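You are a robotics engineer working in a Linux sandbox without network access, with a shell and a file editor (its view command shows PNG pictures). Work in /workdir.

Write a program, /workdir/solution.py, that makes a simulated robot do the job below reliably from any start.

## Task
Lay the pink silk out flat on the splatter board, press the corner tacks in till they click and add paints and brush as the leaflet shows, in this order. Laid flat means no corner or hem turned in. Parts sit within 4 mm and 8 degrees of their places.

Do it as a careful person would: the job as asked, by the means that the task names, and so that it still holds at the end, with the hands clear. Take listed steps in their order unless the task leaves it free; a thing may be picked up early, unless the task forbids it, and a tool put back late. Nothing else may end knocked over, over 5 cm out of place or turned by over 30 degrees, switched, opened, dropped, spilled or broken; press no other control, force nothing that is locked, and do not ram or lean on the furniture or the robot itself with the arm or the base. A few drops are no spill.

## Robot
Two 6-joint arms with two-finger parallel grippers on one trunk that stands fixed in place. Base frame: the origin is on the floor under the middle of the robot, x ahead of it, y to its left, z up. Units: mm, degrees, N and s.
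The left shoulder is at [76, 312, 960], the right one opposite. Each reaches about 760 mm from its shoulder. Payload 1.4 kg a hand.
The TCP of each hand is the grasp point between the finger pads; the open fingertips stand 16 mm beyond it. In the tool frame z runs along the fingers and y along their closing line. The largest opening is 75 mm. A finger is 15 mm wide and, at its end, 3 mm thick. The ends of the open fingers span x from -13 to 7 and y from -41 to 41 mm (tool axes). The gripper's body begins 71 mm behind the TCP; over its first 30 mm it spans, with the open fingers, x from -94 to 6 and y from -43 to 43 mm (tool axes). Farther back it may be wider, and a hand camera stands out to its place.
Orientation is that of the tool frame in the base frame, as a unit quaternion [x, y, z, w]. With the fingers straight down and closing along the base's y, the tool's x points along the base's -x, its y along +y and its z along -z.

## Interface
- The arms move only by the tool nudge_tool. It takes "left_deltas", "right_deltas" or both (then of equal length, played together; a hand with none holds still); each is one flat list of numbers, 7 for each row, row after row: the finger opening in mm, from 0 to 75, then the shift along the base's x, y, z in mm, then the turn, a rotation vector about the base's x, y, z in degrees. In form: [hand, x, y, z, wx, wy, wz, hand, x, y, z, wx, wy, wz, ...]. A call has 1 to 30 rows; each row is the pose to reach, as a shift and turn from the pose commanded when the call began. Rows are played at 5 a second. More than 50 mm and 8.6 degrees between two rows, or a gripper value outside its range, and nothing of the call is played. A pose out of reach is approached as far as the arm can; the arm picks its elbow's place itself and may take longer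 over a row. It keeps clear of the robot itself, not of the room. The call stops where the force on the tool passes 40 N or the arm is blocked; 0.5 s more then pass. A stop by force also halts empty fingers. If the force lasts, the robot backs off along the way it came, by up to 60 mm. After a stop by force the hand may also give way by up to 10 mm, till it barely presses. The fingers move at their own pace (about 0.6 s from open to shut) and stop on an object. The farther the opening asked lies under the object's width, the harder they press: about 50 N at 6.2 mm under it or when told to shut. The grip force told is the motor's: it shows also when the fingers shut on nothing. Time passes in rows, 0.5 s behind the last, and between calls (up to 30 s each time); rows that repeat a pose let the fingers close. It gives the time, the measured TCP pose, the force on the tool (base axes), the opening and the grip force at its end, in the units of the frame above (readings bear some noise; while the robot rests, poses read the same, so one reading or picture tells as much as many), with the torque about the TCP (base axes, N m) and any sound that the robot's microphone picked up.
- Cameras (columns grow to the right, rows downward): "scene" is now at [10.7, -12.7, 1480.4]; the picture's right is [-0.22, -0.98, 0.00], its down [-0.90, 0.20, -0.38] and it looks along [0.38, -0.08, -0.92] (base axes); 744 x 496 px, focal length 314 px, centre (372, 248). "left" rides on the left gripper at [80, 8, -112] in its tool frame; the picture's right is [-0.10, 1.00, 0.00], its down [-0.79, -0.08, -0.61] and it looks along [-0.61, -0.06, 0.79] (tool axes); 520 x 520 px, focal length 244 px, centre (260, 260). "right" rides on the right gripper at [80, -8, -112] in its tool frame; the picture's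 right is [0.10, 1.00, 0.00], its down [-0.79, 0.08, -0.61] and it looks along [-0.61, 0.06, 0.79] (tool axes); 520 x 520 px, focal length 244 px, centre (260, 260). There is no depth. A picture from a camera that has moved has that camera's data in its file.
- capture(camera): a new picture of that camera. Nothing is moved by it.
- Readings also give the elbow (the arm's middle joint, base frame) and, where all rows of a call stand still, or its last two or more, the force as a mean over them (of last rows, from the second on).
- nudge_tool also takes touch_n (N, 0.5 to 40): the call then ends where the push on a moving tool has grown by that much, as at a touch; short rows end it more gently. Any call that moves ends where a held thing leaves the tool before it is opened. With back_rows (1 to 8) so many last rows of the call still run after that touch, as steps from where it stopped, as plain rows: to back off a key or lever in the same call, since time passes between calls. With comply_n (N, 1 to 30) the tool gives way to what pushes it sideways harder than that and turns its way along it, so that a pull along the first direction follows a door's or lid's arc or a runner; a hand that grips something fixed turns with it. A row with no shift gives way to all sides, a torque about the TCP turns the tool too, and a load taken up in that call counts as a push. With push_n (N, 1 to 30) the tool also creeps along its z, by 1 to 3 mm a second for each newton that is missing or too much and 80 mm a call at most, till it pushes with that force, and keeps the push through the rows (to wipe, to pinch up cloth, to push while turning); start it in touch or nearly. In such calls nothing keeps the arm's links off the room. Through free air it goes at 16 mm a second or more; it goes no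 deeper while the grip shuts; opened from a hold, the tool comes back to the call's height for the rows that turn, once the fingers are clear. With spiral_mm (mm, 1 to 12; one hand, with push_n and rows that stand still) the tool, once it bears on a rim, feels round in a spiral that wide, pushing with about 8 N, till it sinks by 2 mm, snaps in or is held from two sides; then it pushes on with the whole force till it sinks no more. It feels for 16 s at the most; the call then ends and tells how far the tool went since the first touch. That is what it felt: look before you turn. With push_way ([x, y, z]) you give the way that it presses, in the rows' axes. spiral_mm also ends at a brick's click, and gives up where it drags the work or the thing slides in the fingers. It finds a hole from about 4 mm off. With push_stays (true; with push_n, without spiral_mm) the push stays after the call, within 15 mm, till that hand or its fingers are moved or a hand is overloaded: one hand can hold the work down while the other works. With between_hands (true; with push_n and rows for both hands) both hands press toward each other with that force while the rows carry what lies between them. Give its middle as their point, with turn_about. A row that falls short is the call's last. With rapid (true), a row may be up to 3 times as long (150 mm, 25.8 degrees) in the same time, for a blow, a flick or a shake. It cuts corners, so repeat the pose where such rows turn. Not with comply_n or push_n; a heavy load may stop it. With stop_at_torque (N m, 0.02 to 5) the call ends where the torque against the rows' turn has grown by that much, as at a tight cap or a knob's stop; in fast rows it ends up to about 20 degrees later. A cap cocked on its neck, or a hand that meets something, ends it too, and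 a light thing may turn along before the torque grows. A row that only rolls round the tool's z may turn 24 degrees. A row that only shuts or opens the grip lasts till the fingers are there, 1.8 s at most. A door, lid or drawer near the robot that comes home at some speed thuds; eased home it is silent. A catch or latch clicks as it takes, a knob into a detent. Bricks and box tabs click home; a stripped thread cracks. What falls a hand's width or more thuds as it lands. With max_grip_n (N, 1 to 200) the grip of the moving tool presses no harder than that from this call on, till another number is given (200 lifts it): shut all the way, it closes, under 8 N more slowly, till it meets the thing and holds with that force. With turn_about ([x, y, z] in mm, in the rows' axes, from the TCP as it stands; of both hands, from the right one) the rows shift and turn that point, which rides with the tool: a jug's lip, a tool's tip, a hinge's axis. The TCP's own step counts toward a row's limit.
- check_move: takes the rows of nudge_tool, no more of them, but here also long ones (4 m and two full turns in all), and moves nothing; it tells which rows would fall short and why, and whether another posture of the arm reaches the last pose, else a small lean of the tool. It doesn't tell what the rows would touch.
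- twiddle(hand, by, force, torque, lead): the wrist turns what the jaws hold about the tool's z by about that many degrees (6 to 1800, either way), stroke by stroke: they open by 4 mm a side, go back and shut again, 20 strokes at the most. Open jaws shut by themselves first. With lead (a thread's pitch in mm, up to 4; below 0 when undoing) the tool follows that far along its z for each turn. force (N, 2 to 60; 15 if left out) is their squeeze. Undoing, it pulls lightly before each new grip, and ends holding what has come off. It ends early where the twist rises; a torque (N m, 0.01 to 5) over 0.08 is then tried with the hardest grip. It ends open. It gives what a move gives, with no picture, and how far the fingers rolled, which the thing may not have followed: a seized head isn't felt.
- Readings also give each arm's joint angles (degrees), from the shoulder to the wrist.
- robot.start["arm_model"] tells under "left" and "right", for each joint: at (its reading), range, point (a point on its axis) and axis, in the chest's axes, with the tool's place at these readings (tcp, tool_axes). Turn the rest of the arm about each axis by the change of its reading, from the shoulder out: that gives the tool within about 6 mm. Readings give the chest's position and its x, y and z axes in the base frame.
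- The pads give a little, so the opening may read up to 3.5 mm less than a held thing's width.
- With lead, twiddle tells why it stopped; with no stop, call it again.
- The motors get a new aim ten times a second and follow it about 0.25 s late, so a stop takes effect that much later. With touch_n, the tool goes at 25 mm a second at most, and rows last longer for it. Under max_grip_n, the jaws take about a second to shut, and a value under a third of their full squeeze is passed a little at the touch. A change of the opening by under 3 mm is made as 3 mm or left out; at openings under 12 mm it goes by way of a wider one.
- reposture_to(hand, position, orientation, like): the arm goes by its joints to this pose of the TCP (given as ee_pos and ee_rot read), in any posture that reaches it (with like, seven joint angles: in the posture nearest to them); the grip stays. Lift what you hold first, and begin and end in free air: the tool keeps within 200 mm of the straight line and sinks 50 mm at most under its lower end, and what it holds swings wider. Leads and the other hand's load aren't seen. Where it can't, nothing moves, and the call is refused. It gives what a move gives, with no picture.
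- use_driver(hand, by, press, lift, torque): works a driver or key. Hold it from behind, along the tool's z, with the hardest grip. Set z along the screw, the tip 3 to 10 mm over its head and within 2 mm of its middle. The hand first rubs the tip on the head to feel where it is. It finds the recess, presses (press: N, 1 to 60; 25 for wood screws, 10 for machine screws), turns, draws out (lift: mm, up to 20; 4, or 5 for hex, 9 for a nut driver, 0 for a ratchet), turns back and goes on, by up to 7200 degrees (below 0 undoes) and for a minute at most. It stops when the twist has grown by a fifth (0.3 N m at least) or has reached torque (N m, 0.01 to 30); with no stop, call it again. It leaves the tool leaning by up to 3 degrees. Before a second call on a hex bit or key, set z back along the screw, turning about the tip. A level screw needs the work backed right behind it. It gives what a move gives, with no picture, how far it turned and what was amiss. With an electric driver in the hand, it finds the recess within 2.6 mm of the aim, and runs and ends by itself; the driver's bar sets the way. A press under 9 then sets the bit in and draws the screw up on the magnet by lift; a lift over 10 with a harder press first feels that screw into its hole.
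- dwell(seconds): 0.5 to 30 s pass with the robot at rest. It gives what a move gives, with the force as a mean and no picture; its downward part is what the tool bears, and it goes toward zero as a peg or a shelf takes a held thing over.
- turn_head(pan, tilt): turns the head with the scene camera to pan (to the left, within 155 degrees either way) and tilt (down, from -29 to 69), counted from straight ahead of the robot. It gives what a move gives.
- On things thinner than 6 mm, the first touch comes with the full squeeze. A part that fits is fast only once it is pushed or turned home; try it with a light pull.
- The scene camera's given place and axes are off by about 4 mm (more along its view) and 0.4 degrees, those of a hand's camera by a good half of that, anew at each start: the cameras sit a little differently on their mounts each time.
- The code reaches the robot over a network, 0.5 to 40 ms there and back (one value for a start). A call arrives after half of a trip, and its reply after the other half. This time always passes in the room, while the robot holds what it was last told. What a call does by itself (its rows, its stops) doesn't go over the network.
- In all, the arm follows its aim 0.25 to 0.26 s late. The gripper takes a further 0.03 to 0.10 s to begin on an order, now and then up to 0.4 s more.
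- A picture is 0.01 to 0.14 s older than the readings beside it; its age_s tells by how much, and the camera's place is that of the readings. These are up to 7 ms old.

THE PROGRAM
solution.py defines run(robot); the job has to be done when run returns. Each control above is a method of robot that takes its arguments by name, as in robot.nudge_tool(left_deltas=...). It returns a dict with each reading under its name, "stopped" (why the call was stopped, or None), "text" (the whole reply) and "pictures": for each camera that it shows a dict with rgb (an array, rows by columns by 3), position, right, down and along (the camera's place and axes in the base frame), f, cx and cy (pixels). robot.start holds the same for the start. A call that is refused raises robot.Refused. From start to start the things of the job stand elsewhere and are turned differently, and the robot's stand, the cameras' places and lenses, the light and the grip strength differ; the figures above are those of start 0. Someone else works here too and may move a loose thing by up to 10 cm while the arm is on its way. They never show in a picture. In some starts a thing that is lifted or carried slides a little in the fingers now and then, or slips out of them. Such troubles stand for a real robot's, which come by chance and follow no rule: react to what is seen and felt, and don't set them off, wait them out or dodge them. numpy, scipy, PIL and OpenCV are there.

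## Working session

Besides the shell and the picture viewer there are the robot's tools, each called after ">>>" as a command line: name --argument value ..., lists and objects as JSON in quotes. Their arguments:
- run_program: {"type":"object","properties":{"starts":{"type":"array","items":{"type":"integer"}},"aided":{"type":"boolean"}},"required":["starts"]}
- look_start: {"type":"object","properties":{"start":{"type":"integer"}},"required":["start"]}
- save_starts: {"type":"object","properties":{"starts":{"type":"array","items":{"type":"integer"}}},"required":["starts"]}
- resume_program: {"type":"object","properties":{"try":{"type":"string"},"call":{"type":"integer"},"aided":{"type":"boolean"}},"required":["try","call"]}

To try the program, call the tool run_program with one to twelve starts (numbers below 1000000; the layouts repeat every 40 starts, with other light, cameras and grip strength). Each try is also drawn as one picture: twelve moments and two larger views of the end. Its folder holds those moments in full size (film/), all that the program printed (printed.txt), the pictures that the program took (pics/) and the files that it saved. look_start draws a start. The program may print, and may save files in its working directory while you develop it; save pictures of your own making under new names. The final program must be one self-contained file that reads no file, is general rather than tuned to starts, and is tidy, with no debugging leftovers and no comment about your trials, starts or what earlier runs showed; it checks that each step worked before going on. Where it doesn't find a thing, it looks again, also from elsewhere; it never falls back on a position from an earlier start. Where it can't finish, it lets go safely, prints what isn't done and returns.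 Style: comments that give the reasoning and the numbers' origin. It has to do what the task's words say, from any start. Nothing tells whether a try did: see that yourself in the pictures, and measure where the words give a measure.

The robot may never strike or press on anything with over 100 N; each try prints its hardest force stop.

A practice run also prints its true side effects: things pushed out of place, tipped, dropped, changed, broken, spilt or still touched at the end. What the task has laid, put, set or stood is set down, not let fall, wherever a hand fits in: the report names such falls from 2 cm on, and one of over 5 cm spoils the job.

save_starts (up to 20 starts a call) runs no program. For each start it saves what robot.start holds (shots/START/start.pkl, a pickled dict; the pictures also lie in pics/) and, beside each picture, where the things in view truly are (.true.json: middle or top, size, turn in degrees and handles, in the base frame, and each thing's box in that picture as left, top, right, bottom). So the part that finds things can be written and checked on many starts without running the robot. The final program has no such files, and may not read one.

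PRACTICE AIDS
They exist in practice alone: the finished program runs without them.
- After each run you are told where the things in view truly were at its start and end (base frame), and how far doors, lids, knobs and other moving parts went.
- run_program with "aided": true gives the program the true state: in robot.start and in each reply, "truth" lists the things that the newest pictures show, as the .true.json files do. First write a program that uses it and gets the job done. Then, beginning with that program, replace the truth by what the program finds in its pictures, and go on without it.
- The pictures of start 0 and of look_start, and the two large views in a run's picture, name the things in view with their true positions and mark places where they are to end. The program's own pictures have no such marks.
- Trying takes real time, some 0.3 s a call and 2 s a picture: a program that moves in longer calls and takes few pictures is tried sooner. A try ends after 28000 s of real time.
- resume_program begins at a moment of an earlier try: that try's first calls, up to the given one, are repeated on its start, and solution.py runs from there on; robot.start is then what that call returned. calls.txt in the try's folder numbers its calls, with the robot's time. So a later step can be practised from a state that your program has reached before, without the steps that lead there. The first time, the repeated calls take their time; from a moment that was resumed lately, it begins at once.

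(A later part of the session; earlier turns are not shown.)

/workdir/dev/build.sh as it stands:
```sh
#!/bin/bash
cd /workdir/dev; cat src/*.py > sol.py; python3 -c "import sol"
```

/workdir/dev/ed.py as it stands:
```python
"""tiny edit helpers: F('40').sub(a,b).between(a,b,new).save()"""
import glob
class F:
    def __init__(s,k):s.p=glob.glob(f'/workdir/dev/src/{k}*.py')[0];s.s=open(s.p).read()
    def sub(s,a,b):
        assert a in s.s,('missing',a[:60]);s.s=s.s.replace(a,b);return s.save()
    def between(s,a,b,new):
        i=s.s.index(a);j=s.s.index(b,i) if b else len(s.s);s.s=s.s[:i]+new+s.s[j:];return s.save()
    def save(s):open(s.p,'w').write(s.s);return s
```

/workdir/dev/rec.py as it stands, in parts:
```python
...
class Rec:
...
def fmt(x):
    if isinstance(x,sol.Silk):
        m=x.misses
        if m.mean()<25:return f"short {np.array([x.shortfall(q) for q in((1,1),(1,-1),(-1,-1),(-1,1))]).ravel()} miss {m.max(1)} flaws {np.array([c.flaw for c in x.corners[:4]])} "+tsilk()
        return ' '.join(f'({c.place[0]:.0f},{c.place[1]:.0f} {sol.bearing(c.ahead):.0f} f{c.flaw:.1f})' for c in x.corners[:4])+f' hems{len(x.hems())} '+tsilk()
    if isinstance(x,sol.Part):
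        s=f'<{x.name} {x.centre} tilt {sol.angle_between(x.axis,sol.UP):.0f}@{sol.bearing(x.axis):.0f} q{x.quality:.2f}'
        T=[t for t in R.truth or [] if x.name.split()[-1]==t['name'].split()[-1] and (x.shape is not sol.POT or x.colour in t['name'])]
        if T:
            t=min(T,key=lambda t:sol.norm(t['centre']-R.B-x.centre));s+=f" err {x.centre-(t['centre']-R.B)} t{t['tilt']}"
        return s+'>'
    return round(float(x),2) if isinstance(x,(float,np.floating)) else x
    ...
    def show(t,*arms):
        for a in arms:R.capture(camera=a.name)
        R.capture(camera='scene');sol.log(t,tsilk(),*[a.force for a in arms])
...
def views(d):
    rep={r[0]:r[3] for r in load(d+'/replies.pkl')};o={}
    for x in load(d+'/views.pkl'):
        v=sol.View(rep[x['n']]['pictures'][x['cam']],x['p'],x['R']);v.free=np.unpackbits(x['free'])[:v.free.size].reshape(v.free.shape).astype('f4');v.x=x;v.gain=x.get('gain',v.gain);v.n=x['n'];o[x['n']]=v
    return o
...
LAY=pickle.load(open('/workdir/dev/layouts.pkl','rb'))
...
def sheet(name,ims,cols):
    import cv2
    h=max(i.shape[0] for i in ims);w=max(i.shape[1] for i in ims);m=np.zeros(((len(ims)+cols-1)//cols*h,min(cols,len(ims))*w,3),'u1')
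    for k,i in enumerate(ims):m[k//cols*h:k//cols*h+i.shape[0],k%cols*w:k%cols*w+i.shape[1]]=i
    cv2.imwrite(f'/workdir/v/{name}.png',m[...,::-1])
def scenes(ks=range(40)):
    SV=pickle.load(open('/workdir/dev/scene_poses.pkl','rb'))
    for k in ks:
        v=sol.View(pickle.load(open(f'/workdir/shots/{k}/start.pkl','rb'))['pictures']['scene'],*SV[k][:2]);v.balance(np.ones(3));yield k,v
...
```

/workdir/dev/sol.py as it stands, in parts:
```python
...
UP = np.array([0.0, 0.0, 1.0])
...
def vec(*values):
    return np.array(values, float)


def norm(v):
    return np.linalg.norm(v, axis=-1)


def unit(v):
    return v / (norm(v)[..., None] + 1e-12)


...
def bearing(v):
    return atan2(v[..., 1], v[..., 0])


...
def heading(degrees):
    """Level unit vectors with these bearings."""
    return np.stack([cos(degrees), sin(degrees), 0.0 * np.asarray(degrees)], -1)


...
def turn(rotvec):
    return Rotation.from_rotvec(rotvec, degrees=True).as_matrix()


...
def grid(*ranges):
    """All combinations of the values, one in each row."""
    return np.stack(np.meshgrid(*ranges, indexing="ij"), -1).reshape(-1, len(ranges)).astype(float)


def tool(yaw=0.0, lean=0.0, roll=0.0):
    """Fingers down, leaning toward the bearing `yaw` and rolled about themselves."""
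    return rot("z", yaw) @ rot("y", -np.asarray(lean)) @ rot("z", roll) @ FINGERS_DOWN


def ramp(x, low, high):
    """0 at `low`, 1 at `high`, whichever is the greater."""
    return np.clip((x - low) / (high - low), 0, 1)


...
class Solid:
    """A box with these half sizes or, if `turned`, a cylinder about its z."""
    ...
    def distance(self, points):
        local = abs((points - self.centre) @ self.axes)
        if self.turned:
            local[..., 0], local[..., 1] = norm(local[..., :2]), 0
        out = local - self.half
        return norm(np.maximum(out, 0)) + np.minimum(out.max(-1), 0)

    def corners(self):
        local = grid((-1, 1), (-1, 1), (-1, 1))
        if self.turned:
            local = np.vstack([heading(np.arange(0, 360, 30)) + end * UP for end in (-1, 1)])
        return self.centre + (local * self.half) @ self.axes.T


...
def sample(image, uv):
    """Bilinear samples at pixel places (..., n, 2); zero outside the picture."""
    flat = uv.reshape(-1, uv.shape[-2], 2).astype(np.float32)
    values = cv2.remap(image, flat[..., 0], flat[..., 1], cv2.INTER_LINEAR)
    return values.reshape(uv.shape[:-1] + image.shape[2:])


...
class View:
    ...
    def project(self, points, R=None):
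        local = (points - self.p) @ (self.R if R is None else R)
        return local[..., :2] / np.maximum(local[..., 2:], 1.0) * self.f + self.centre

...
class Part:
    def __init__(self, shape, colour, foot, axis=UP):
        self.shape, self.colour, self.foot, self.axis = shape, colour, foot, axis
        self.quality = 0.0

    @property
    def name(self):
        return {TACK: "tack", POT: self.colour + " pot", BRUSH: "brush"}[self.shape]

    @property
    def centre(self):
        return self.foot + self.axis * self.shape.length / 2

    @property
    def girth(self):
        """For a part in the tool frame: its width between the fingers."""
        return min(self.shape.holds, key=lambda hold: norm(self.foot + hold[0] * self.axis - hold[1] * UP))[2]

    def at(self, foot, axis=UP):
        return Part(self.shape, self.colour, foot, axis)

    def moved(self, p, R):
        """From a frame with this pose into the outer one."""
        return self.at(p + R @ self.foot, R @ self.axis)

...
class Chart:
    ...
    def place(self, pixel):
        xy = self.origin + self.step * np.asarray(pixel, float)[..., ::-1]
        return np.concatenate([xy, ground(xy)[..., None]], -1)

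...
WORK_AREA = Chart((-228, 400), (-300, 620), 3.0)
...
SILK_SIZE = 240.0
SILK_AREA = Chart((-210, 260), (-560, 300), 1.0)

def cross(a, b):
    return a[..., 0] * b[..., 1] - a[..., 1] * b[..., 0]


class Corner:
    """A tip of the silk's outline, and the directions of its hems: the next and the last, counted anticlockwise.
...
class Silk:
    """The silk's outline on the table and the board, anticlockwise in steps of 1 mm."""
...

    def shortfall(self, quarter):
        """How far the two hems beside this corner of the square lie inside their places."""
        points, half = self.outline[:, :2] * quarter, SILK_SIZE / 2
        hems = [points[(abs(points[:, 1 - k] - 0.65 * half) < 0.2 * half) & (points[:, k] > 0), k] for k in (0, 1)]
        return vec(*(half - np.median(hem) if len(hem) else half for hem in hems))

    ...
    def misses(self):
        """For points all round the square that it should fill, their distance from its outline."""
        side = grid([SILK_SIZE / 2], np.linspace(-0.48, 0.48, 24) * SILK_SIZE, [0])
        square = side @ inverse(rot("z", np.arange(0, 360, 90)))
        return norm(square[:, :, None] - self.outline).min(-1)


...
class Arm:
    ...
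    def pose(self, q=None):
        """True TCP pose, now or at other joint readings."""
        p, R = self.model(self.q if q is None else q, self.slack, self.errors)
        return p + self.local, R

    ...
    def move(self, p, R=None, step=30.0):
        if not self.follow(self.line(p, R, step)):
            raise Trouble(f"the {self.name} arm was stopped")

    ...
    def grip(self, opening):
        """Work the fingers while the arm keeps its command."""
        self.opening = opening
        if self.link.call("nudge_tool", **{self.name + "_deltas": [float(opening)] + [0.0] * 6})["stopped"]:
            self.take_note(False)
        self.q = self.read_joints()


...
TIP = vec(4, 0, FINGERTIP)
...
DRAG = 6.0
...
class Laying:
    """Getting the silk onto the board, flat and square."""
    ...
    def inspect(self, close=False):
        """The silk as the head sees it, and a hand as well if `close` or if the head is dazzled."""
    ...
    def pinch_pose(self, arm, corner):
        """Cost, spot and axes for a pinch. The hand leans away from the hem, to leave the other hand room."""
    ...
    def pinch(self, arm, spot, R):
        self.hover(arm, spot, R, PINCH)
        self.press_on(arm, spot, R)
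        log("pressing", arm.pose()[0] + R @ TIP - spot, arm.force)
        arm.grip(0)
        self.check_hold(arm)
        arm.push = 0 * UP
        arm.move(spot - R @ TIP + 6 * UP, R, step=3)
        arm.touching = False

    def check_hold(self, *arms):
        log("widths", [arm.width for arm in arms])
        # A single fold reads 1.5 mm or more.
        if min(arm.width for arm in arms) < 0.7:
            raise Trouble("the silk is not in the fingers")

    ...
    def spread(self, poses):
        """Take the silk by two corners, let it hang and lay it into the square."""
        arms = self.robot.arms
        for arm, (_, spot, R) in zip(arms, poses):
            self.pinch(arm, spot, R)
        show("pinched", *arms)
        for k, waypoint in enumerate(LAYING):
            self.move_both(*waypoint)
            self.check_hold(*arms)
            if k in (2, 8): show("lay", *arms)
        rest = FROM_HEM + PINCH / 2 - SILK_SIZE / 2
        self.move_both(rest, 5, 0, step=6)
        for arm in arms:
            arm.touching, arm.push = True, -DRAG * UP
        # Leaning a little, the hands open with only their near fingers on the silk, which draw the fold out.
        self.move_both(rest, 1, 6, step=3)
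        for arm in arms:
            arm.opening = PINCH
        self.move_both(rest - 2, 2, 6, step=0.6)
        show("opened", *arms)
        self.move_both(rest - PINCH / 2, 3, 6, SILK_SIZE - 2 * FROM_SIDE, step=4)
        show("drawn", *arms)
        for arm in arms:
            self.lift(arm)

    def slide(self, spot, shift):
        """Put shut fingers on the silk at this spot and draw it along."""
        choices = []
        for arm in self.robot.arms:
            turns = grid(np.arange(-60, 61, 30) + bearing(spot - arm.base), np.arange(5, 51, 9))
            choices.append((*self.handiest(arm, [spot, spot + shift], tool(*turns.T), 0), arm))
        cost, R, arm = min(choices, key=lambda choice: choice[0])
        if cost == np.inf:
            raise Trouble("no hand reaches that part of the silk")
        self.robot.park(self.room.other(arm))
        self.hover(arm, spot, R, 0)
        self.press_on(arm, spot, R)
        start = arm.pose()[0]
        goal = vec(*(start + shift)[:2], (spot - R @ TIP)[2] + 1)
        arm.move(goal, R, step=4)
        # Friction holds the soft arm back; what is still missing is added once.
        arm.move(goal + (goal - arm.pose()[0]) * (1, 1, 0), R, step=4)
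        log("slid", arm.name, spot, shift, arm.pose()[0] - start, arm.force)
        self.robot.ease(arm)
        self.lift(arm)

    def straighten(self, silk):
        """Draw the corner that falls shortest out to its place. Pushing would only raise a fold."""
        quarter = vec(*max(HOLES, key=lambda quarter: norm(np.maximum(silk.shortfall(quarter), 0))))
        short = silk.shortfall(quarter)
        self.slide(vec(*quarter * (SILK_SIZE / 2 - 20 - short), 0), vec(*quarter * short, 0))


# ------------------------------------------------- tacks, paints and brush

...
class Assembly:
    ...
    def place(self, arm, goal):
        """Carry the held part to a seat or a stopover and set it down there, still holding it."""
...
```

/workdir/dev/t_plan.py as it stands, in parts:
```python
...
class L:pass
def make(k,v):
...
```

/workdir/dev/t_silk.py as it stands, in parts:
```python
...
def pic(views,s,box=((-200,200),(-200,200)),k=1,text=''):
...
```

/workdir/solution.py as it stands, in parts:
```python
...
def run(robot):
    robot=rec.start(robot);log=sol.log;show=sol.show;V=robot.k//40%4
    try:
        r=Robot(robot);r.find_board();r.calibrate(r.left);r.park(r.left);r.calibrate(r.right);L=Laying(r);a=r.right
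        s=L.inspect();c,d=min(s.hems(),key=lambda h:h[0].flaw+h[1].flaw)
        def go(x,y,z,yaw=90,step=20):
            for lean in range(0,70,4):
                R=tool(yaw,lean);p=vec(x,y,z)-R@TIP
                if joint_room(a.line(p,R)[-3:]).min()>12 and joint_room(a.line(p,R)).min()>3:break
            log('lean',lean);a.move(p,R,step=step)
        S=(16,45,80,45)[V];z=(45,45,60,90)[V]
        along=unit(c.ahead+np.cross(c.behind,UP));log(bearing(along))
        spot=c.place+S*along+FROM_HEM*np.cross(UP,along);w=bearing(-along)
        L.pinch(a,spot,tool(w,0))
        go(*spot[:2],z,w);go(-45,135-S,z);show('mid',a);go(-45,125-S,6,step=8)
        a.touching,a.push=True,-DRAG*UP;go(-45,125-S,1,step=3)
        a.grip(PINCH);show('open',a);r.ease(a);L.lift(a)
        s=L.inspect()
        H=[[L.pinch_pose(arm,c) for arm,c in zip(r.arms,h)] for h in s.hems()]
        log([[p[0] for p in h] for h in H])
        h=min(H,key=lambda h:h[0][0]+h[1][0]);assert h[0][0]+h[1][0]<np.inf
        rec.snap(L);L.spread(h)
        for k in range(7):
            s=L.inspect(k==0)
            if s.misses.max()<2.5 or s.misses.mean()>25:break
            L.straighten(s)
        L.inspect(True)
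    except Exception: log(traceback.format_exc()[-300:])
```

>>> run_program --starts '[5,45,85,125]' --aided true

```text
start 5: the program ran to its end; ended at 288 s after 202 calls; force stops 0; side effects: none; picture: runs/021_start5/film.png
truly, at the start (base frame, mm): pink silk middle [413.0, -491.0, 757.0], its own corners [[439.0, -429.0, 740.0], [452.0, -558.0, 740.0], [343.0, -590.0, 740.0], [347.0, -378.0, 742.0]], 43% lying open; splatter board top [450.0, -190.0, 760.0], turned -90.0 degrees; red paint pot middle [539.0, 105.0, 760.0], turned 68.0 degrees; blue paint pot middle [542.0, 183.0, 760.0], turned -172.0 degrees; black paint pot middle [587.0, 301.0, 760.0], turned 81.0 degrees; yellow paint pot middle [479.0, 143.0, 760.0], turned -12.0 degrees; white splatter brush middle [457.0, 226.0, 754.0], turned -90.0 degrees; silk tack middle [284.0, 133.0, 756.0], turned -101.0 degrees; silk tack middle [475.0, 63.0, 757.0], turned 150.0 degrees; silk tack middle [316.0, 264.0, 759.0], turned 102.0 degrees; silk tack middle [473.0, 310.0, 759.0], turned 11.0 degrees; tack block middle [355.0, 130.0, 749.0], turned -86.0 degrees; brush rest middle [451.0, 227.0, 747.0], turned -90.0 degrees
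truly, at the end (base frame, mm): pink silk middle [445.0, -188.0, 761.0], its own corners [[569.0, -63.0, 760.0], [569.0, -311.0, 761.0], [322.0, -313.0, 760.0], [320.0, -65.0, 762.0]], 100% lying open; splatter board top [450.0, -190.0, 760.0], turned -90.0 degrees; red paint pot middle [539.0, 105.0, 760.0], turned 68.0 degrees; blue paint pot middle [542.0, 183.0, 760.0], turned -172.0 degrees; black paint pot middle [587.0, 301.0, 760.0], turned 81.0 degrees; yellow paint pot middle [479.0, 143.0, 760.0], turned -12.0 degrees; white splatter brush middle [457.0, 226.0, 754.0], turned -90.0 degrees; silk tack middle [284.0, 133.0, 756.0], turned -101.0 degrees; silk tack middle [475.0, 63.0, 757.0], turned 150.0 degrees; silk tack middle [316.0, 264.0, 759.0], turned 102.0 degrees; silk tack middle [473.0, 310.0, 759.0], turned 11.0 degrees; tack block middle [355.0, 130.0, 749.0], turned -86.0 degrees; splatter board leaflet middle [813.0, -156.0, 873.0], turned -102.0 degrees; brush rest middle [451.0, 227.0, 747.0], turned -90.0 degrees

start 45: the program ran to its end; ended at 89 s after 54 calls; force stops 0; side effects: none; picture: runs/021_start45/film.png
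truly, at the start (base frame, mm): pink silk middle [413.0, -491.0, 757.0], its own corners [[439.0, -429.0, 740.0], [452.0, -559.0, 740.0], [343.0, -591.0, 740.0], [347.0, -378.0, 742.0]], 43% lying open; splatter board top [450.0, -190.0, 760.0], turned -90.0 degrees; red paint pot middle [539.0, 105.0, 760.0], turned 68.0 degrees; blue paint pot middle [542.0, 183.0, 760.0], turned -172.0 degrees; black paint pot middle [587.0, 301.0, 760.0], turned 81.0 degrees; yellow paint pot middle [479.0, 143.0, 760.0], turned -12.0 degrees; white splatter brush middle [457.0, 226.0, 754.0], turned -90.0 degrees; silk tack middle [284.0, 133.0, 756.0], turned -101.0 degrees; silk tack middle [475.0, 63.0, 757.0], turned 150.0 degrees; silk tack middle [316.0, 263.0, 759.0], turned 102.0 degrees; silk tack middle [473.0, 310.0, 759.0], turned 11.0 degrees; brush rest middle [451.0, 227.0, 747.0], turned -90.0 degrees; tack block middle [355.0, 129.0, 749.0], turned -86.0 degrees
truly, at the end (base frame, mm): pink silk middle [413.0, -181.0, 763.0], its own corners [[578.0, -141.0, 760.0], [442.0, -347.0, 760.0], [253.0, -195.0, 740.0], [357.0, -65.0, 761.0]], 88% lying open; splatter board top [450.0, -190.0, 760.0], turned -90.0 degrees; red paint pot middle [539.0, 105.0, 760.0], turned 68.0 degrees; blue paint pot middle [542.0, 183.0, 760.0], turned -172.0 degrees; black paint pot middle [587.0, 301.0, 760.0], turned 81.0 degrees; yellow paint pot middle [479.0, 143.0, 760.0], turned -12.0 degrees; white splatter brush middle [457.0, 226.0, 754.0], turned -90.0 degrees; silk tack middle [284.0, 133.0, 756.0], turned -101.0 degrees; silk tack middle [475.0, 63.0, 757.0], turned 150.0 degrees; silk tack middle [316.0, 263.0, 759.0], turned 102.0 degrees; silk tack middle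 [473.0, 310.0, 759.0], turned 11.0 degrees; brush rest middle [451.0, 227.0, 747.0], turned -90.0 degrees

start 85: the program ran to its end; ended at 86 s after 55 calls; force stops 0; side effects: none; picture: runs/021_start85/film.png
truly, at the start (base frame, mm): pink silk middle [413.0, -491.0, 757.0], its own corners [[439.0, -429.0, 740.0], [452.0, -559.0, 740.0], [343.0, -591.0, 740.0], [347.0, -378.0, 742.0]], 43% lying open; splatter board top [450.0, -190.0, 760.0], turned -90.0 degrees; red paint pot middle [539.0, 105.0, 760.0], turned 68.0 degrees; blue paint pot middle [542.0, 183.0, 760.0], turned -172.0 degrees; black paint pot middle [587.0, 301.0, 760.0], turned 81.0 degrees; yellow paint pot middle [479.0, 143.0, 760.0], turned -12.0 degrees; white splatter brush middle [457.0, 226.0, 754.0], turned -90.0 degrees; silk tack middle [284.0, 133.0, 756.0], turned -101.0 degrees; silk tack middle [475.0, 63.0, 757.0], turned 150.0 degrees; silk tack middle [316.0, 263.0, 759.0], turned 102.0 degrees; silk tack middle [473.0, 310.0, 759.0], turned 11.0 degrees; tack block middle [355.0, 129.0, 749.0], turned -86.0 degrees; brush rest middle [451.0, 227.0, 747.0], turned -90.0 degrees
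truly, at the end (base frame, mm): pink silk middle [414.0, -190.0, 764.0], its own corners [[497.0, -250.0, 760.0], [405.0, -347.0, 761.0], [290.0, -148.0, 760.0], [366.0, -70.0, 760.0]], 65% lying open; splatter board top [450.0, -190.0, 760.0], turned -90.0 degrees; red paint pot middle [539.0, 105.0, 760.0], turned 68.0 degrees; blue paint pot middle [542.0, 183.0, 760.0], turned -172.0 degrees; black paint pot middle [587.0, 301.0, 760.0], turned 81.0 degrees; yellow paint pot middle [479.0, 143.0, 760.0], turned -12.0 degrees; white splatter brush middle [457.0, 226.0, 754.0], turned -90.0 degrees; silk tack middle [284.0, 133.0, 756.0], turned -101.0 degrees; silk tack middle [475.0, 63.0, 757.0], turned 150.0 degrees; silk tack middle [316.0, 263.0, 759.0], turned 102.0 degrees; silk tack middle [473.0, 310.0, 759.0], turned 11.0 degrees; brush rest middle [451.0, 227.0, 747.0], turned -90.0 degrees

start 125: the program ran to its end; ended at 66 s after 40 calls; force stops 0; side effects: silk square is still touched; picture: runs/021_start125/film.png
truly, at the start (base frame, mm): pink silk middle [413.0, -491.0, 757.0], its own corners [[439.0, -429.0, 740.0], [452.0, -558.0, 740.0], [343.0, -590.0, 740.0], [347.0, -378.0, 742.0]], 43% lying open; splatter board top [450.0, -190.0, 760.0], turned -90.0 degrees; red paint pot middle [539.0, 105.0, 760.0], turned 68.0 degrees; blue paint pot middle [542.0, 183.0, 760.0], turned -172.0 degrees; black paint pot middle [587.0, 301.0, 760.0], turned 81.0 degrees; yellow paint pot middle [479.0, 143.0, 760.0], turned -12.0 degrees; white splatter brush middle [457.0, 226.0, 754.0], turned -90.0 degrees; silk tack middle [284.0, 133.0, 756.0], turned -101.0 degrees; silk tack middle [475.0, 63.0, 757.0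], turned 150.0 degrees; silk tack middle [316.0, 264.0, 759.0], turned 102.0 degrees; silk tack middle [473.0, 310.0, 759.0], turned 11.0 degrees; brush rest middle [451.0, 227.0, 747.0], turned -90.0 degrees; tack block middle [355.0, 130.0, 749.0], turned -86.0 degrees
truly, at the end (base frame, mm): pink silk middle [413.0, -492.0, 757.0], its own corners [[439.0, -429.0, 740.0], [452.0, -559.0, 740.0], [343.0, -583.0, 740.0], [346.0, -378.0, 742.0]], 41% lying open; splatter board top [450.0, -190.0, 760.0], turned -90.0 degrees; red paint pot middle [539.0, 105.0, 760.0], turned 68.0 degrees; blue paint pot middle [542.0, 183.0, 760.0], turned -172.0 degrees; black paint pot middle [587.0, 301.0, 760.0], turned 81.0 degrees; yellow paint pot middle [479.0, 143.0, 760.0], turned -12.0 degrees; white splatter brush middle [457.0, 226.0, 754.0], turned -90.0 degrees; silk tack middle [284.0, 133.0, 756.0], turned -101.0 degrees; silk tack middle [475.0, 63.0, 757.0], turned 150.0 degrees; silk tack middle [316.0, 264.0, 759.0], turned 102.0 degrees; silk tack middle [473.0, 310.0, 759.0], turned 11.0 degrees; brush rest middle [451.0, 227.0, 747.0], turned -90.0 degrees
```

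```bash
cd /workdir; dev/o '021*' 200 50 | grep -v lean
```

```text
== 021_start125
[33 56s] silk (-104,-393 27 f1.2) (61,-364 107 f1.4) (-102,-191 -122 f2.5) (27,-383 42 f3.3) hems1 T[[-11 -239 -20] [2 -368 -20] [-107 -400 -20] [-103 -188 -18]] 0.43 top35
[33 56s] 24.65
[38 64s] pressing [-0.7 -0.1 3. ] [-0.5 1.5 9. ]
[39 65s] widths [1.7]
[40 66s] ^^^^^^^
 line 1089, in move
 if not self.follow(self.line(p, R, step)):
 line 1085, in follow
 raise Trouble(f"out of the {self.name} arm's reach")
sol.Trouble: out of the right arm's reach

== 021_start45
[33 57s] silk (-107,-400 28 f0.2) (-104,-187 -122 f0.2) (59,-364 105 f1.4) (25,-386 43 f2.6) hems2 T[[-11 -239 -20] [2 -369 -20] [-107 -401 -20] [-103 -188 -18]] 0.43 top35
[33 57s] -121.9
[38 65s] pressing [-0.5 0.8 3.1] [-0.8 1.5 9.2]
[39 70s] widths [1.9]
[44 76s] mid T[[122 52 0] [-9 -158 0] [-190 0 -20] [-62 136 47]] 0.81 top72 [-2.4 -2. -1. ]
[49 80s] open T[[128 50 0] [-8 -157 0] [-195 -3 -20] [-66 123 18]] 0.85 top29 [2.4 0.6 9.3]
[54 88s] silk (-196,-4 -51 f0.1) (128,48 147 f0.2) (-94,126 -70 f0.7) (-8,-158 56 f4.1) hems2 T[[128 49 0] [-8 -157 0] [-197 -5 -20] [-93 125 1]] 0.88 top36
[54 88s] [[inf), 1.49)], [1.43), inf)]]
[54 88s] Traceback (most recent call last):
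 line 24, in run
 h=min(H,key=lambda h:h[0][0]+h[1][0]);assert h[0][0]+h[1][0]<np.inf
AssertionError

== 021_start5
[33 57s] silk (-105,-396 28 f0.1) (-104,-190 -116 f0.7) (59,-363 104 f1.5) (26,-382 41 f3.1) hems1 T[[-11 -239 -20] [2 -368 -20] [-107 -400 -20] [-103 -188 -18]] 0.43 top35
[33 57s] -118.99
[38 64s] pressing [-1.4 0.1 2.4] [-0.5 0.5 8.5]
[39 70s] widths [2.0]
[44 76s] mid T[[18 -33 0] [32 -137 1] [-187 -39 -20] [-44 141 33]] 0.66 top55 [-2.7 -2.8 -0.3]
[49 80s] open T[[18 -34 0] [31 -138 0] [-187 -37 -20] [-74 131 1]] 0.69 top31 [-1.9 -0.4 7.8]
[54 89s] silk (30,-136 73 f0.2) (-69,151 -111 f0.7) (-186,-39 -40 f0.7) (75,-23 115 f3.8) hems2 T[[18 -34 0] [31 -138 0] [-189 -38 -20] [-69 154 1]] 0.72 top31
[54 89s] [[1.88), 2.30)], [inf), inf)]]
[59 98s] pressing [-0.5 0.7 1.7] [1.2 -1.7 10.1]
[60 100s] widths [1.7]
[66 108s] pressing [-1.6 -0.2 2.8] [-2. -0.5 11.1]
[67 109s] widths [1.7]
[71 110s] pinched T[[19 -31 0] [10 -139 0] [-180 -46 18] [-52 147 1]] 0.66 top32 [0.5 0.5 -1.5] [0.4 -0.4 -0.8]
[72 112s] widths [1.7, 1.7]
[73 114s] widths [1.7, 1.6]
[74 116s] widths [1.7, 1.6]
[77 116s] lay T[[157 117 38] [147 -126 53] [136 -121 203] [158 112 206]] 0.13 top234 [-2.3 2.8 0.1] [-1.2 -0.3 1. ]
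[78 117s] widths [1.7, 1.6]
[79 118s] widths [1.7, 1.6]
[80 120s] widths [1.7, 1.6]
[81 121s] widths [1.7, 1.6]
[82 123s] widths [1.7, 1.6]
[83 124s] widths [1.7, 1.6]
[86 124s] lay T[[121 113 0] [102 -135 1] [-98 -121 14] [-90 109 1]] 0.82 top35 [-3.4 2.5 0.6] [-2.2 -0.2 -0.3]
[92 128s] opened T[[124 113 0] [108 -135 1] [-100 -121 16] [-107 106 1]] 0.86 top25 [2.5 -0.9 6.2] [2.1 -1. 5.1]
[96 130s] drawn T[[122 114 0] [115 -134 1] [-132 -122 0] [-124 108 1]] 0.97 top24 [1.5 0.2 5.8] [1.5 -0.1 5.9]
[105 149s] silk short [2. 5. 4.3 -11.6 -6.2 -6. 9.5 23.8] miss [7. 26.6 29. 12. ] flaws [0.1 0.1 0.2 1.7] T[[120 115 0] [114 -133 1] [-134 -121 0] [-128 107 1]] 0.97 top24
[113 166s] slid left [-90.5 76.2 0. ] [-9.5 23.8 0. ] [-8.6 21.7 0.4] [1.6 -4.9 4.5]
[118 175s] silk short [7.2 -5. 16. 0. -20. 8. -10.1 -11. ] miss [19.1 12. 20. 15.3] flaws [0.1 0.1 0.1 5.2] T[[115 125 0] [102 -123 1] [-145 -110 0] [-132 136 2]] 1.0 top4
[128 188s] slid right [84. -100. 0.] [16. -0. 0.] [16.2 0.5 0.1] [-3.3 0.7 8. ]
[133 195s] silk short [3. -6. 2. 0. -6.6 -1. -8. -3. ] miss [4. 6. 8. 2.4] flaws [0. 0.1 0.2 1.8] T[[117 127 0] [119 -120 1] [-128 -123 0] [-131 125 2]] 1.0 top4
[143 207s] slid right [97. 106. 0.] [3. -6. 0.] [1.6 -2.9 -0.7] [-3.4 1. 5.4]
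[148 216s] silk short [2.3 -5. 2. 0. -6.8 -0.8 -7. -3. ] miss [3.1 6. 7.9 2.1] flaws [0.1 0.1 0.1 0.6] T[[119 127 0] [119 -120 1] [-128 -123 0] [-130 125 2]] 1.0 top4
[155 226s] slid right [97.7 105. 0. ] [2.3 -5. 0. ] [0.3 -2.4 -1.3] [-3.2 1.4 7.5]
[160 234s] silk short [2. -5. 2. 0. -6. -1. -7. -3.] miss [3. 5.7 7.9 1.9] flaws [0.1 0.1 0.1 0.4] T[[119 127 0] [119 -120 1] [-128 -123 0] [-130 125 2]] 1.0 top4
[168 244s] slid right [98. -100. 0.] [2. -0. 0.] [0. -0.4 -0.5] [-3.1 -0.2 7.1]
[173 251s] silk short [2. -5. 2. 0. -6.7 -1. -7. -3. ] miss [3. 6. 7.6 1.8] flaws [0.1 0.1 0.1 0.6] T[[119 127 0] [119 -121 1] [-128 -123 0] [-130 125 2]] 1.0 top4
[180 260s] slid right [98. -100. 0.] [2. -0. 0.] [0.5 -0.6 -0.6] [-3.2 0.6 9.2]
[185 267s] silk short [2. -5. 2. 0. -6.8 -0.8 -7. -3. ] miss [3. 6. 8. 1.8] flaws [0.1 0.1 0.1 0.6] T[[119 127 0] [120 -121 1] [-128 -123 0] [-130 125 2]] 1.0 top4
[195 278s] slid right [98. -100. 0.] [2. -0. 0.] [0.7 -0.2 0.1] [-1.5 0.9 8.7]
[202 288s] silk short [2. -5. 2. -1. -7. -1.1 13.2 24.3] miss [3. 23.3 28.1 2. ] flaws [0.1 0.1 0.1 1.9] T[[119 127 0] [119 -121 1] [-128 -123 0] [-130 125 2]] 1.0 top4
== 021_start85
[33 57s] silk (-106,-399 27 f0.2) (-104,-188 -121 f0.3) (60,-364 105 f1.3) (26,-384 41 f2.8) hems3 T[[-11 -239 -20] [2 -369 -20] [-107 -401 -20] [-103 -188 -18]] 0.43 top35
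[33 57s] -122.03
[39 66s] pressing [0. 0.1 2.4] [-0.3 0.7 9.2]
[40 67s] widths [1.7]
[45 74s] mid T[[47 -59 0] [-46 -157 1] [-158 42 -1] [-90 94 44]] 0.62 top79 [-2.5 -2.4 0.6]
[50 78s] open T[[47 -60 0] [-45 -157 1] [-160 43 0] [-81 120 0]] 0.65 top34 [1. 1.5 8.9]
[55 86s] silk (98,-38 126 f0.2) (-155,42 -89 f0.2) (-86,119 -77 f1.8) (-43,-155 41 f4.2) hems0 T[[47 -60 0] [-45 -157 1] [-160 42 0] [-84 120 0]] 0.65 top35
[55 86s] []
[55 86s] Traceback (most recent call last):
 line 24, in run
 h=min(H,key=lambda h:h[0][0]+h[1][0]);assert h[0][0]+h[1][0]<np.inf
ValueError: min() iterable argument is empty
```

```bash
cd /workdir; dev/pic.py a 021_start5 4 0.62 S:370,200,530,360 only=scene 49 54 71 77 86 92 96-105 118 run=021_start45 49 54 run=021_start85 55; dev/pic.py b 021_start5 3 0.8  S:370,200,530,360 100-105 196-202
```

```text
(no output)
```

View /workdir/v/a.png

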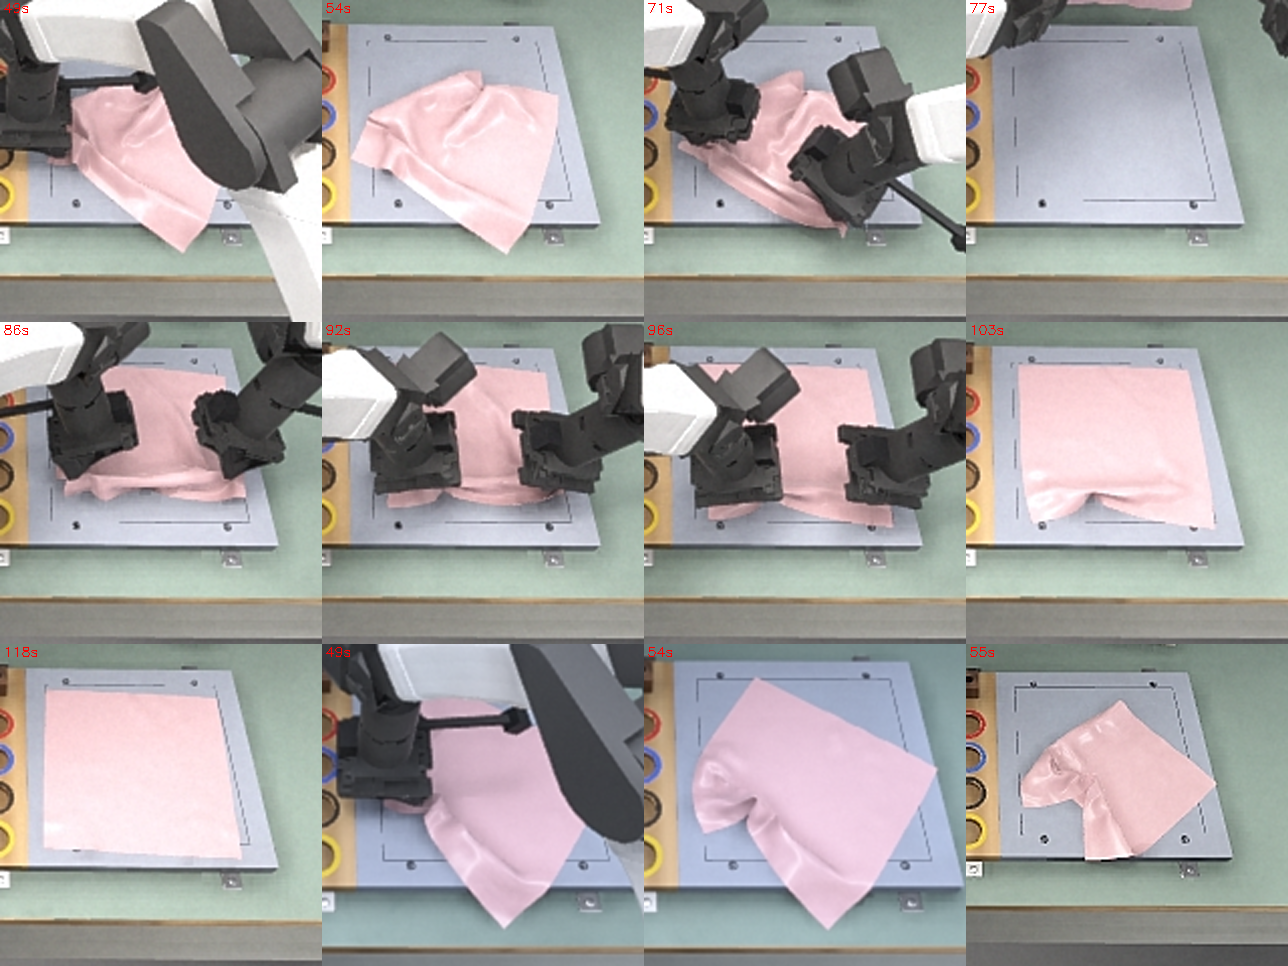

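View /workdir/v/b.png

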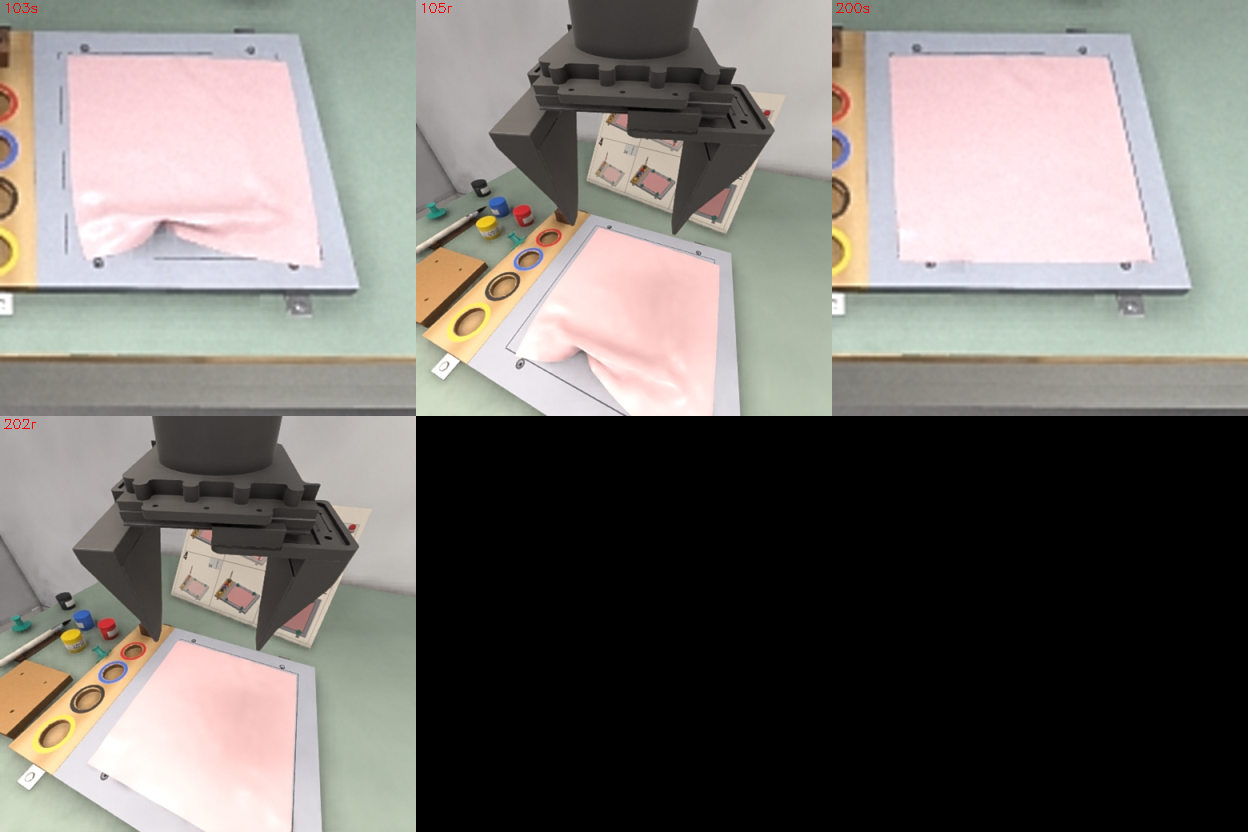

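```bash
cd /workdir; cd dev; cat > t1.py <<'E'
from t_silk import *
ims=[]
for run in ('021_start125','021_start5','021_start45'):
    V=rec.views('/workdir/runs/'+run);v=V[33];s=Silk([v]);print(v.gain.round(2).tolist())
    ims.append(pic([v],s,((-150,90),(-430,-160)),1.5,run[4:]))
    for p in ((-90,-200),(-80,-380),(-60,-300),(-150,-300),(0,0),(-100,100)):
        c=sample(v.smooth,v.project(np.array([[*p,-20.]])))[0];k=c/v.gain;print(p,c.round(),((k-k[1])/(k.mean()+10)).round(2).tolist())
rec.sheet('a',ims,3)
E
python3 t1.py
```

```text
[0.8899999856948853, 0.8600000143051147, 0.8799999952316284]
(-90, -200) [221. 202. 207.] [0.05000000074505806, 0.0, -0.009999999776482582]
(-80, -380) [227. 207. 213.] [0.05000000074505806, 0.0, -0.0]
(-60, -300) [184. 141. 147.] [0.2199999988079071, 0.0, 0.009999999776482582]
(-150, -300) [147. 154. 151.] [-0.07000000029802322, 0.0, -0.05000000074505806]
(0, 0) [179. 186. 203.] [-0.07000000029802322, 0.0, 0.05000000074505806]
(-100, 100) [183. 191. 205.] [-0.07000000029802322, 0.0, 0.03999999910593033]
[1.0299999713897705, 0.9800000190734863, 0.9900000095367432]
(-90, -200) [252. 237. 239.] [0.0, 0.0, -0.009999999776482582]
(-80, -380) [254. 242. 245.] [-0.009999999776482582, 0.0, 0.0]
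(-60, -300) [221. 167. 169.] [0.2199999988079071, 0.0, -0.0]
(-150, -300) [193. 191. 183.] [-0.03999999910593033, 0.0, -0.05000000074505806]
(0, 0) [208. 212. 227.] [-0.07000000029802322, 0.0, 0.05000000074505806]
(-100, 100) [215. 218. 233.] [-0.07000000029802322, 0.0, 0.05000000074505806]
[0.8799999952316284, 0.8799999952316284, 0.9700000286102295]
(-90, -200) [240. 212. 231.] [0.11999999731779099, 0.0, -0.009999999776482582]
(-80, -380) [245. 216. 236.] [0.11999999731779099, 0.0, -0.009999999776482582]
(-60, -300) [182. 144. 161.] [0.2199999988079071, 0.0, 0.019999999552965164]
(-150, -300) [161. 163. 171.] [-0.009999999776482582, 0.0, -0.03999999910593033]
(0, 0) [176. 189. 219.] [-0.07000000029802322, 0.0, 0.05000000074505806]
(-100, 100) [181. 194. 224.] [-0.07000000029802322, 0.0, 0.05000000074505806]
```

View /workdir/v/a.png

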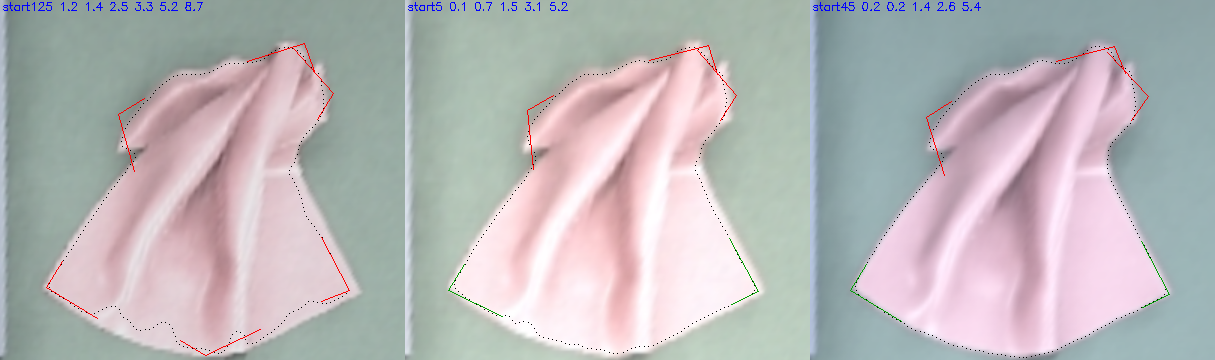

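```bash
cd /workdir/dev; python3 - <<'E'
from ed import F
F('20').between('    # Where the red burns out','}\n','''    # In its sheen, or where it burns out, pink fades to white, and only the board's blue tinge tells the two apart.
    "silk": lambda r, b, light, burnt: (ramp(r - b / 2 + 0.09 * np.maximum(burnt, ramp(light, 195, 230)), 0, 0.09),
                                        ramp(b, -0.16, -0.09), ramp(r, 0.7, 0.5), ramp(light, 60, 90)),
''')
F('35').sub('SILK_SIZE = 240.0','SILK_SIZE = 248.0')
E
./build.sh; cat > t1.py <<'E'
from t_silk import *
import glob
ims=[]
for run in sorted(glob.glob('/workdir/runs/018_*')+glob.glob('/workdir/runs/021_*')):
    V=rec.views(run);v=[v for v in V.values() if v.x['cam']=='scene'][1];s=Silk([v])
    print(run[-8:],[(round(min((norm(c.place[:2]-t),c.flaw) for c in s.corners)[0]),round(float(min((norm(c.place[:2]-t),c.flaw) for c in s.corners)[1]),1)) for t in((-103,-188),(-107,-401))],end='; ')
V=rec.views('/workdir/runs/021_start5')
for n in (103,105,200,202):
    s=Silk([V[n]]);ims.append(pic([V[n]],s,((-165,165),(-165,165)),1,str(V[n].gain)))
rec.sheet('b',ims,4)
E
python3 t1.py; echo; python3 t_silk.py
```

```text
start105 [(2, 0.2), (2, 0.2)]; start107 [(1, 0.2), (1, 0.1)]; start125 [(1, 0.2), (1, 0.1)]; start145 [(1, 0.2), (2, 0.1)]; start146 [(2, 0.3), (2, 0.1)]; _start25 [(2, 0.2), (2, 0.1)]; _start26 [(2, 0.2), (0, 0.1)]; _start45 [(2, 0.2), (1, 0.2)]; 8_start5 [(1, 0.3), (1, 0.2)]; _start65 [(2, 0.2), (1, 0.1)]; _start77 [(3, 0.2), (2, 0.1)]; _start87 [(2, 0.3), (3, 0.2)]; start125 [(1, 0.2), (1, 0.1)]; _start45 [(2, 0.2), (1, 0.1)]; 1_start5 [(1, 0.3), (2, 0.2)]; _start85 [(1, 0.3), (0, 0.1)]; 
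[[299   3   4   4   4   3 270 274   3 311   3   4   5   3   4 285   4 276   3   3   4   3 291   4   3   3 295  99   3 284   3   3 255 300 295   4 180   4   2   3]
 [112  51  79   2   4 124 102 177  65 118   4  27  45   2   5 117 117 117  94  86   3   2 118  62  19   2 163  99   3 133 116  91 135 115 124  57 188  44   6   4]]
```

```bash
cd /workdir/dev; cat t_plan.py | head -30; python3 -c "
import rec
from collections import defaultdict
d=defaultdict(list)
for k,(B,_) in rec.LAY.items(): d[tuple(B[:2].astype(int).tolist())].append(k)
print(sorted(d.items()))"
```

```text
import sys,time;sys.path.insert(0,'/workdir/dev')
import rec,sol,pickle,cv2
from sol import *
class L:pass
def make(k,v):
    B,T=rec.LAY[k];l=L();l.reply=pickle.load(open(f'/workdir/shots/{k}/start.pkl','rb'))
    arms=[Arm(l,n) for n in HANDS]
    for a in arms:a.base=a.base-B
    room=Room(arms);room.mask(v);room.chart([v])
    for a in arms:a.q=PARKED[a.name]
    rng=np.random.default_rng(k)
    for t in T:
        n=t['name']
        if 'centre' not in t:continue
        c=vec(*t['centre'])-B
        if 'pot' in n:room.loose.append(Part(POT,n.split()[0],c-20*UP))
        if n=='silk tack':ax=sin(t['tilt'])*heading(-89 if t['tilt']>90 else 92 if c[1]<275 else 175)+cos(t['tilt'])*UP;room.loose.append(Part(TACK,'teal',c-19.5*ax,ax))
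        if 'white' in n:ax=heading(t['yaw']+90);room.loose.append(Part(BRUSH,'white',c-81*ax,ax));room.note_rest(room.loose[-1])
        if 'block' in n:room.seen=room.block;room.block=[Solid(c,(55,55,9),rot('z',t['yaw']))]
    return room
if __name__=='__main__':
  ims=[]
  for k,v in rec.scenes([int(a) for a in sys.argv[1:]] or range(40)):
    room=make(k,v);s='';t0=time.time();H=[(1,-1),(-1,-1),(1,1),(-1,1)]
    ims.append(np.uint8(np.dstack([(room.to_leaflet==0)*255,np.clip(room.bare*5+80*(room.bare>0),0,255),(room.seen[0].distance(WORK_AREA.points)<0)*255 if room.seen else 0*room.bare]))[::-1,::-1][::2,::2])
    room.to_leaflet=np.float32(Solid((400,40,0),(215,210,500)).distance(WORK_AREA.points))
    for part in sorted(room.loose,key=lambda p:([TACK,POT,BRUSH].index(p.shape),p.foot[0])):
        goal=part.at(HOLES[H.pop(0)]-12*UP if part.shape is TACK else WELLS[part.colour]-10*UP if part.shape is POT else HOLDER-25*UP)
        s+=' |'+part.colour[:3]
        X=WORK_AREA.points;room.bare=WORK_AREA.depth((X[...,2]<0)&(X[...,0]>-212)&(X[...,1]<525)&(room.to_leaflet>0)&(np.min([o.distance(X+5*UP) for o in room.block+room.rest+[p.solid() for p in room.loose]],0)>5))
[((350, -140), [29]), ((350, -40), [26, 35]), ((350, 10), [37]), ((400, -90), [16, 27, 31, 33]), ((400, -40), [8, 9, 15, 17, 19, 34]), ((400, 10), [2]), ((450, -190), [5, 7, 30, 32, 36]), ((450, -90), [1, 13, 18, 21, 24, 39]), ((450, -40), [6, 10, 22]), ((450, 10), [28]), ((500, -140), [0, 11, 12, 38]), ((500, -40), [3, 4, 14, 20, 23]), ((500, 10), [25])]
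```

```bash
cd /workdir/dev; cat > t2.py <<'E'
from t_plan import *
Ls=[]
for k,v in rec.scenes([29,26,37,16,8,2,5,1,6,28,0,3,25]):
    room=make(k,v);room.to_leaflet=np.float32(Solid((400,40,0),(215,210,500)).distance(WORK_AREA.points));r=L();r.room=room;r.arms=room.arms;r.left,r.right=r.arms;Ls.append(Laying(r))
if __name__=='__main__':
 for side,xs,ys in((0,range(20,-150,-30),range(170,50,-30)),(1,range(-80,-210,-20),range(20,-150,-40))):
  print('ys',list(ys))
  for x in xs:
    print(f'{x:5}',end=' | ')
    for b in(-90,-105,-120,-135):
        for y in ys:
            h=heading(b);n=np.cross(UP,h);c=Corner(vec(x,y,0),*((h,n),(n,-h))[side],0,0)
            print(f'{sum(l.pinch_pose(l.robot.arms[side],c)[0]<99 for l in Ls):3}',end='')
        print(' |',end='')
    print()
E
python3 t2.py
```

```text
ys [170, 140, 110, 80]
   20 |  13 13 13 12 | 12 11 10  9 | 11 10  9  8 | 11 11 10  9 |
  -10 |  13 13 13 13 | 13 13 12 12 | 12 11 11 10 | 11 11 11 11 |
  -40 |  13 13 13 13 | 13 13 13 13 | 13 12 12 11 | 13 11 11 11 |
  -70 |  13 13 13 13 | 13 13 13 13 | 13 13 13 12 | 13 13 11 11 |
 -100 |  13 13 13 13 | 13 13 13 13 | 13 13 13 13 | 13 13 13 12 |
 -130 |  13 13 13 13 | 13 13 13 13 | 13 13 13 13 | 13 13 13 13 |
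ys [20, -20, -60, -100, -140]
  -80 |  13 13 13 13 13 | 13 13 13 13 13 | 13 13 13 13 13 | 13 13 13 13 13 |
 -100 |  13 13 13 13 13 | 13 13 13 13 13 | 13 13 13 13 13 | 13 13 13 13 13 |
 -120 |  13 13 13 13 13 | 13 13 13 13 13 | 13 13 13 13 13 | 13 13 13 13 13 |
 -140 |  13 13 13 13 13 | 13 13 13 13 13 | 13 13 13 13 13 | 13 13 13 13 13 |
 -160 |  13 13 13 13 13 | 13 13 13 13 13 | 13 13 13 13 13 | 13 13 13 13 13 |
 -180 |  10 10 10 10 10 | 10 10 10 10 10 | 13 13 13 13 13 | 13 13 13 13 13 |
 -200 |   0  0  0  0  0 |  0  0  0  0  0 |  0  0  0  0  0 |  0  0  0  0  3 |
```

```bash
cd /workdir/dev; python3 - <<'E'
from ed import F
f=F('60')
f.between('        start = arm.pose()[0]\n        goal =','        log("slid"','''        start = arm.pose()[0]
        goal = aim = vec(*(start + shift)[:2], (spot - R @ TIP)[2] + 1)
        # Friction, about a third of the push, holds the soft arm back; what is still missing is added to the aim.
        arm.push = DRAG * (unit(shift) / 3 - UP)
        for _ in range(5):
            arm.move(aim, R, step=4)
            missing = (goal - arm.pose()[0]) * (1, 1, 0)
            if norm(missing) < 0.7:
                break
            aim = aim + 0.8 * missing
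''')
f.between('    def straighten',None,'''    def straighten(self, silk):
        """Draw the corner that falls shortest out to its place. Pushing would only raise a fold."""
        k = norm(np.maximum(silk.shortfalls, 0)).argmax()
        quarter, short = QUARTERS[k], silk.shortfalls[k]
        self.slide(vec(*quarter * (SILK_SIZE / 2 - 22 - short), 0), vec(*quarter * short, 0))


''')
f=F('35')
f.sub('SILK_AREA = Chart','QUARTERS = grid((-1, 1), (-1, 1))\nSILK_AREA = Chart')
f.between('    def shortfall','    @property\n    def misses','''    @property
    def shortfalls(self):
        """For each corner of the square, how far the two hems beside it lie inside their places."""
        short = np.zeros((4, 2))
        for i, k in np.ndindex(4, 2):
            points = self.outline[:, :2] * QUARTERS[i] / (SILK_SIZE / 2)
            hem = points[(abs(points[:, 1 - k] - 0.65) < 0.2) & (points[:, k] > 0), k]
            short[i, k] = SILK_SIZE / 2 * (1 - np.mean(np.percentile(hem, (30, 50, 70))) if len(hem) else 1)
        # Blur moves all hems in or out alike, by up to 2 mm.
        return short - np.clip(short.mean(), -2, 2)

''')
s=open('../solution.py').read()
s=s.replace("R=tool(yaw,lean);p","R=turn(lean*np.cross(heading(bearing(vec(x,y,0)-a.base)),UP))@tool(yaw);p")
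s=s.replace("S=(16,45,80,45)[V];z=(45,45,60,90)[V]","S=(16,30,45,16)[V];z=(45,45,45,30)[V]")
s=s.replace("go(-45,135-S,z);show('mid',a);go(-45,125-S,6,step=8)","go(50,-110,z,45);go(35,40,z,60);go(-70,140-S,z,78);go(-68,132-S,6,78,step=8)").replace("go(-45,125-S,1,step=3)","go(-68,132-S,1,78,step=3)").replace("show('open',a);","")
s=s.replace("s=L.inspect(k==0)","s=L.inspect()").replace("s.misses.max()<2.5 or","(s.misses.max()<6 and abs(s.shortfalls).max()<1.5) or")
open('../solution.py','w').write(s)
s=open('rec.py').read()
s=s.replace("np.array([x.shortfall(q) for q in((1,1),(1,-1),(-1,-1),(-1,1))]).ravel()","x.shortfalls.ravel()").replace(" flaws {np.array([c.flaw for c in x.corners[:4]])}","")
open('rec.py','w').write(s)
f=F('60')
f.sub('''        log("widths", [arm.width for arm in arms])\n''','').sub('''        log("pressing", arm.pose()[0] + R @ TIP - spot, arm.force)\n        arm.grip(0)\n''','''        arm.grip(0)\n        log("pinch", arm.width)\n''')
f.sub('''        show("pinched", *arms)\n''','').sub('''        show("opened", *arms)\n''','').sub('''        show("drawn", *arms)\n''','')
E
./build.sh
```

```text
(no output)
```

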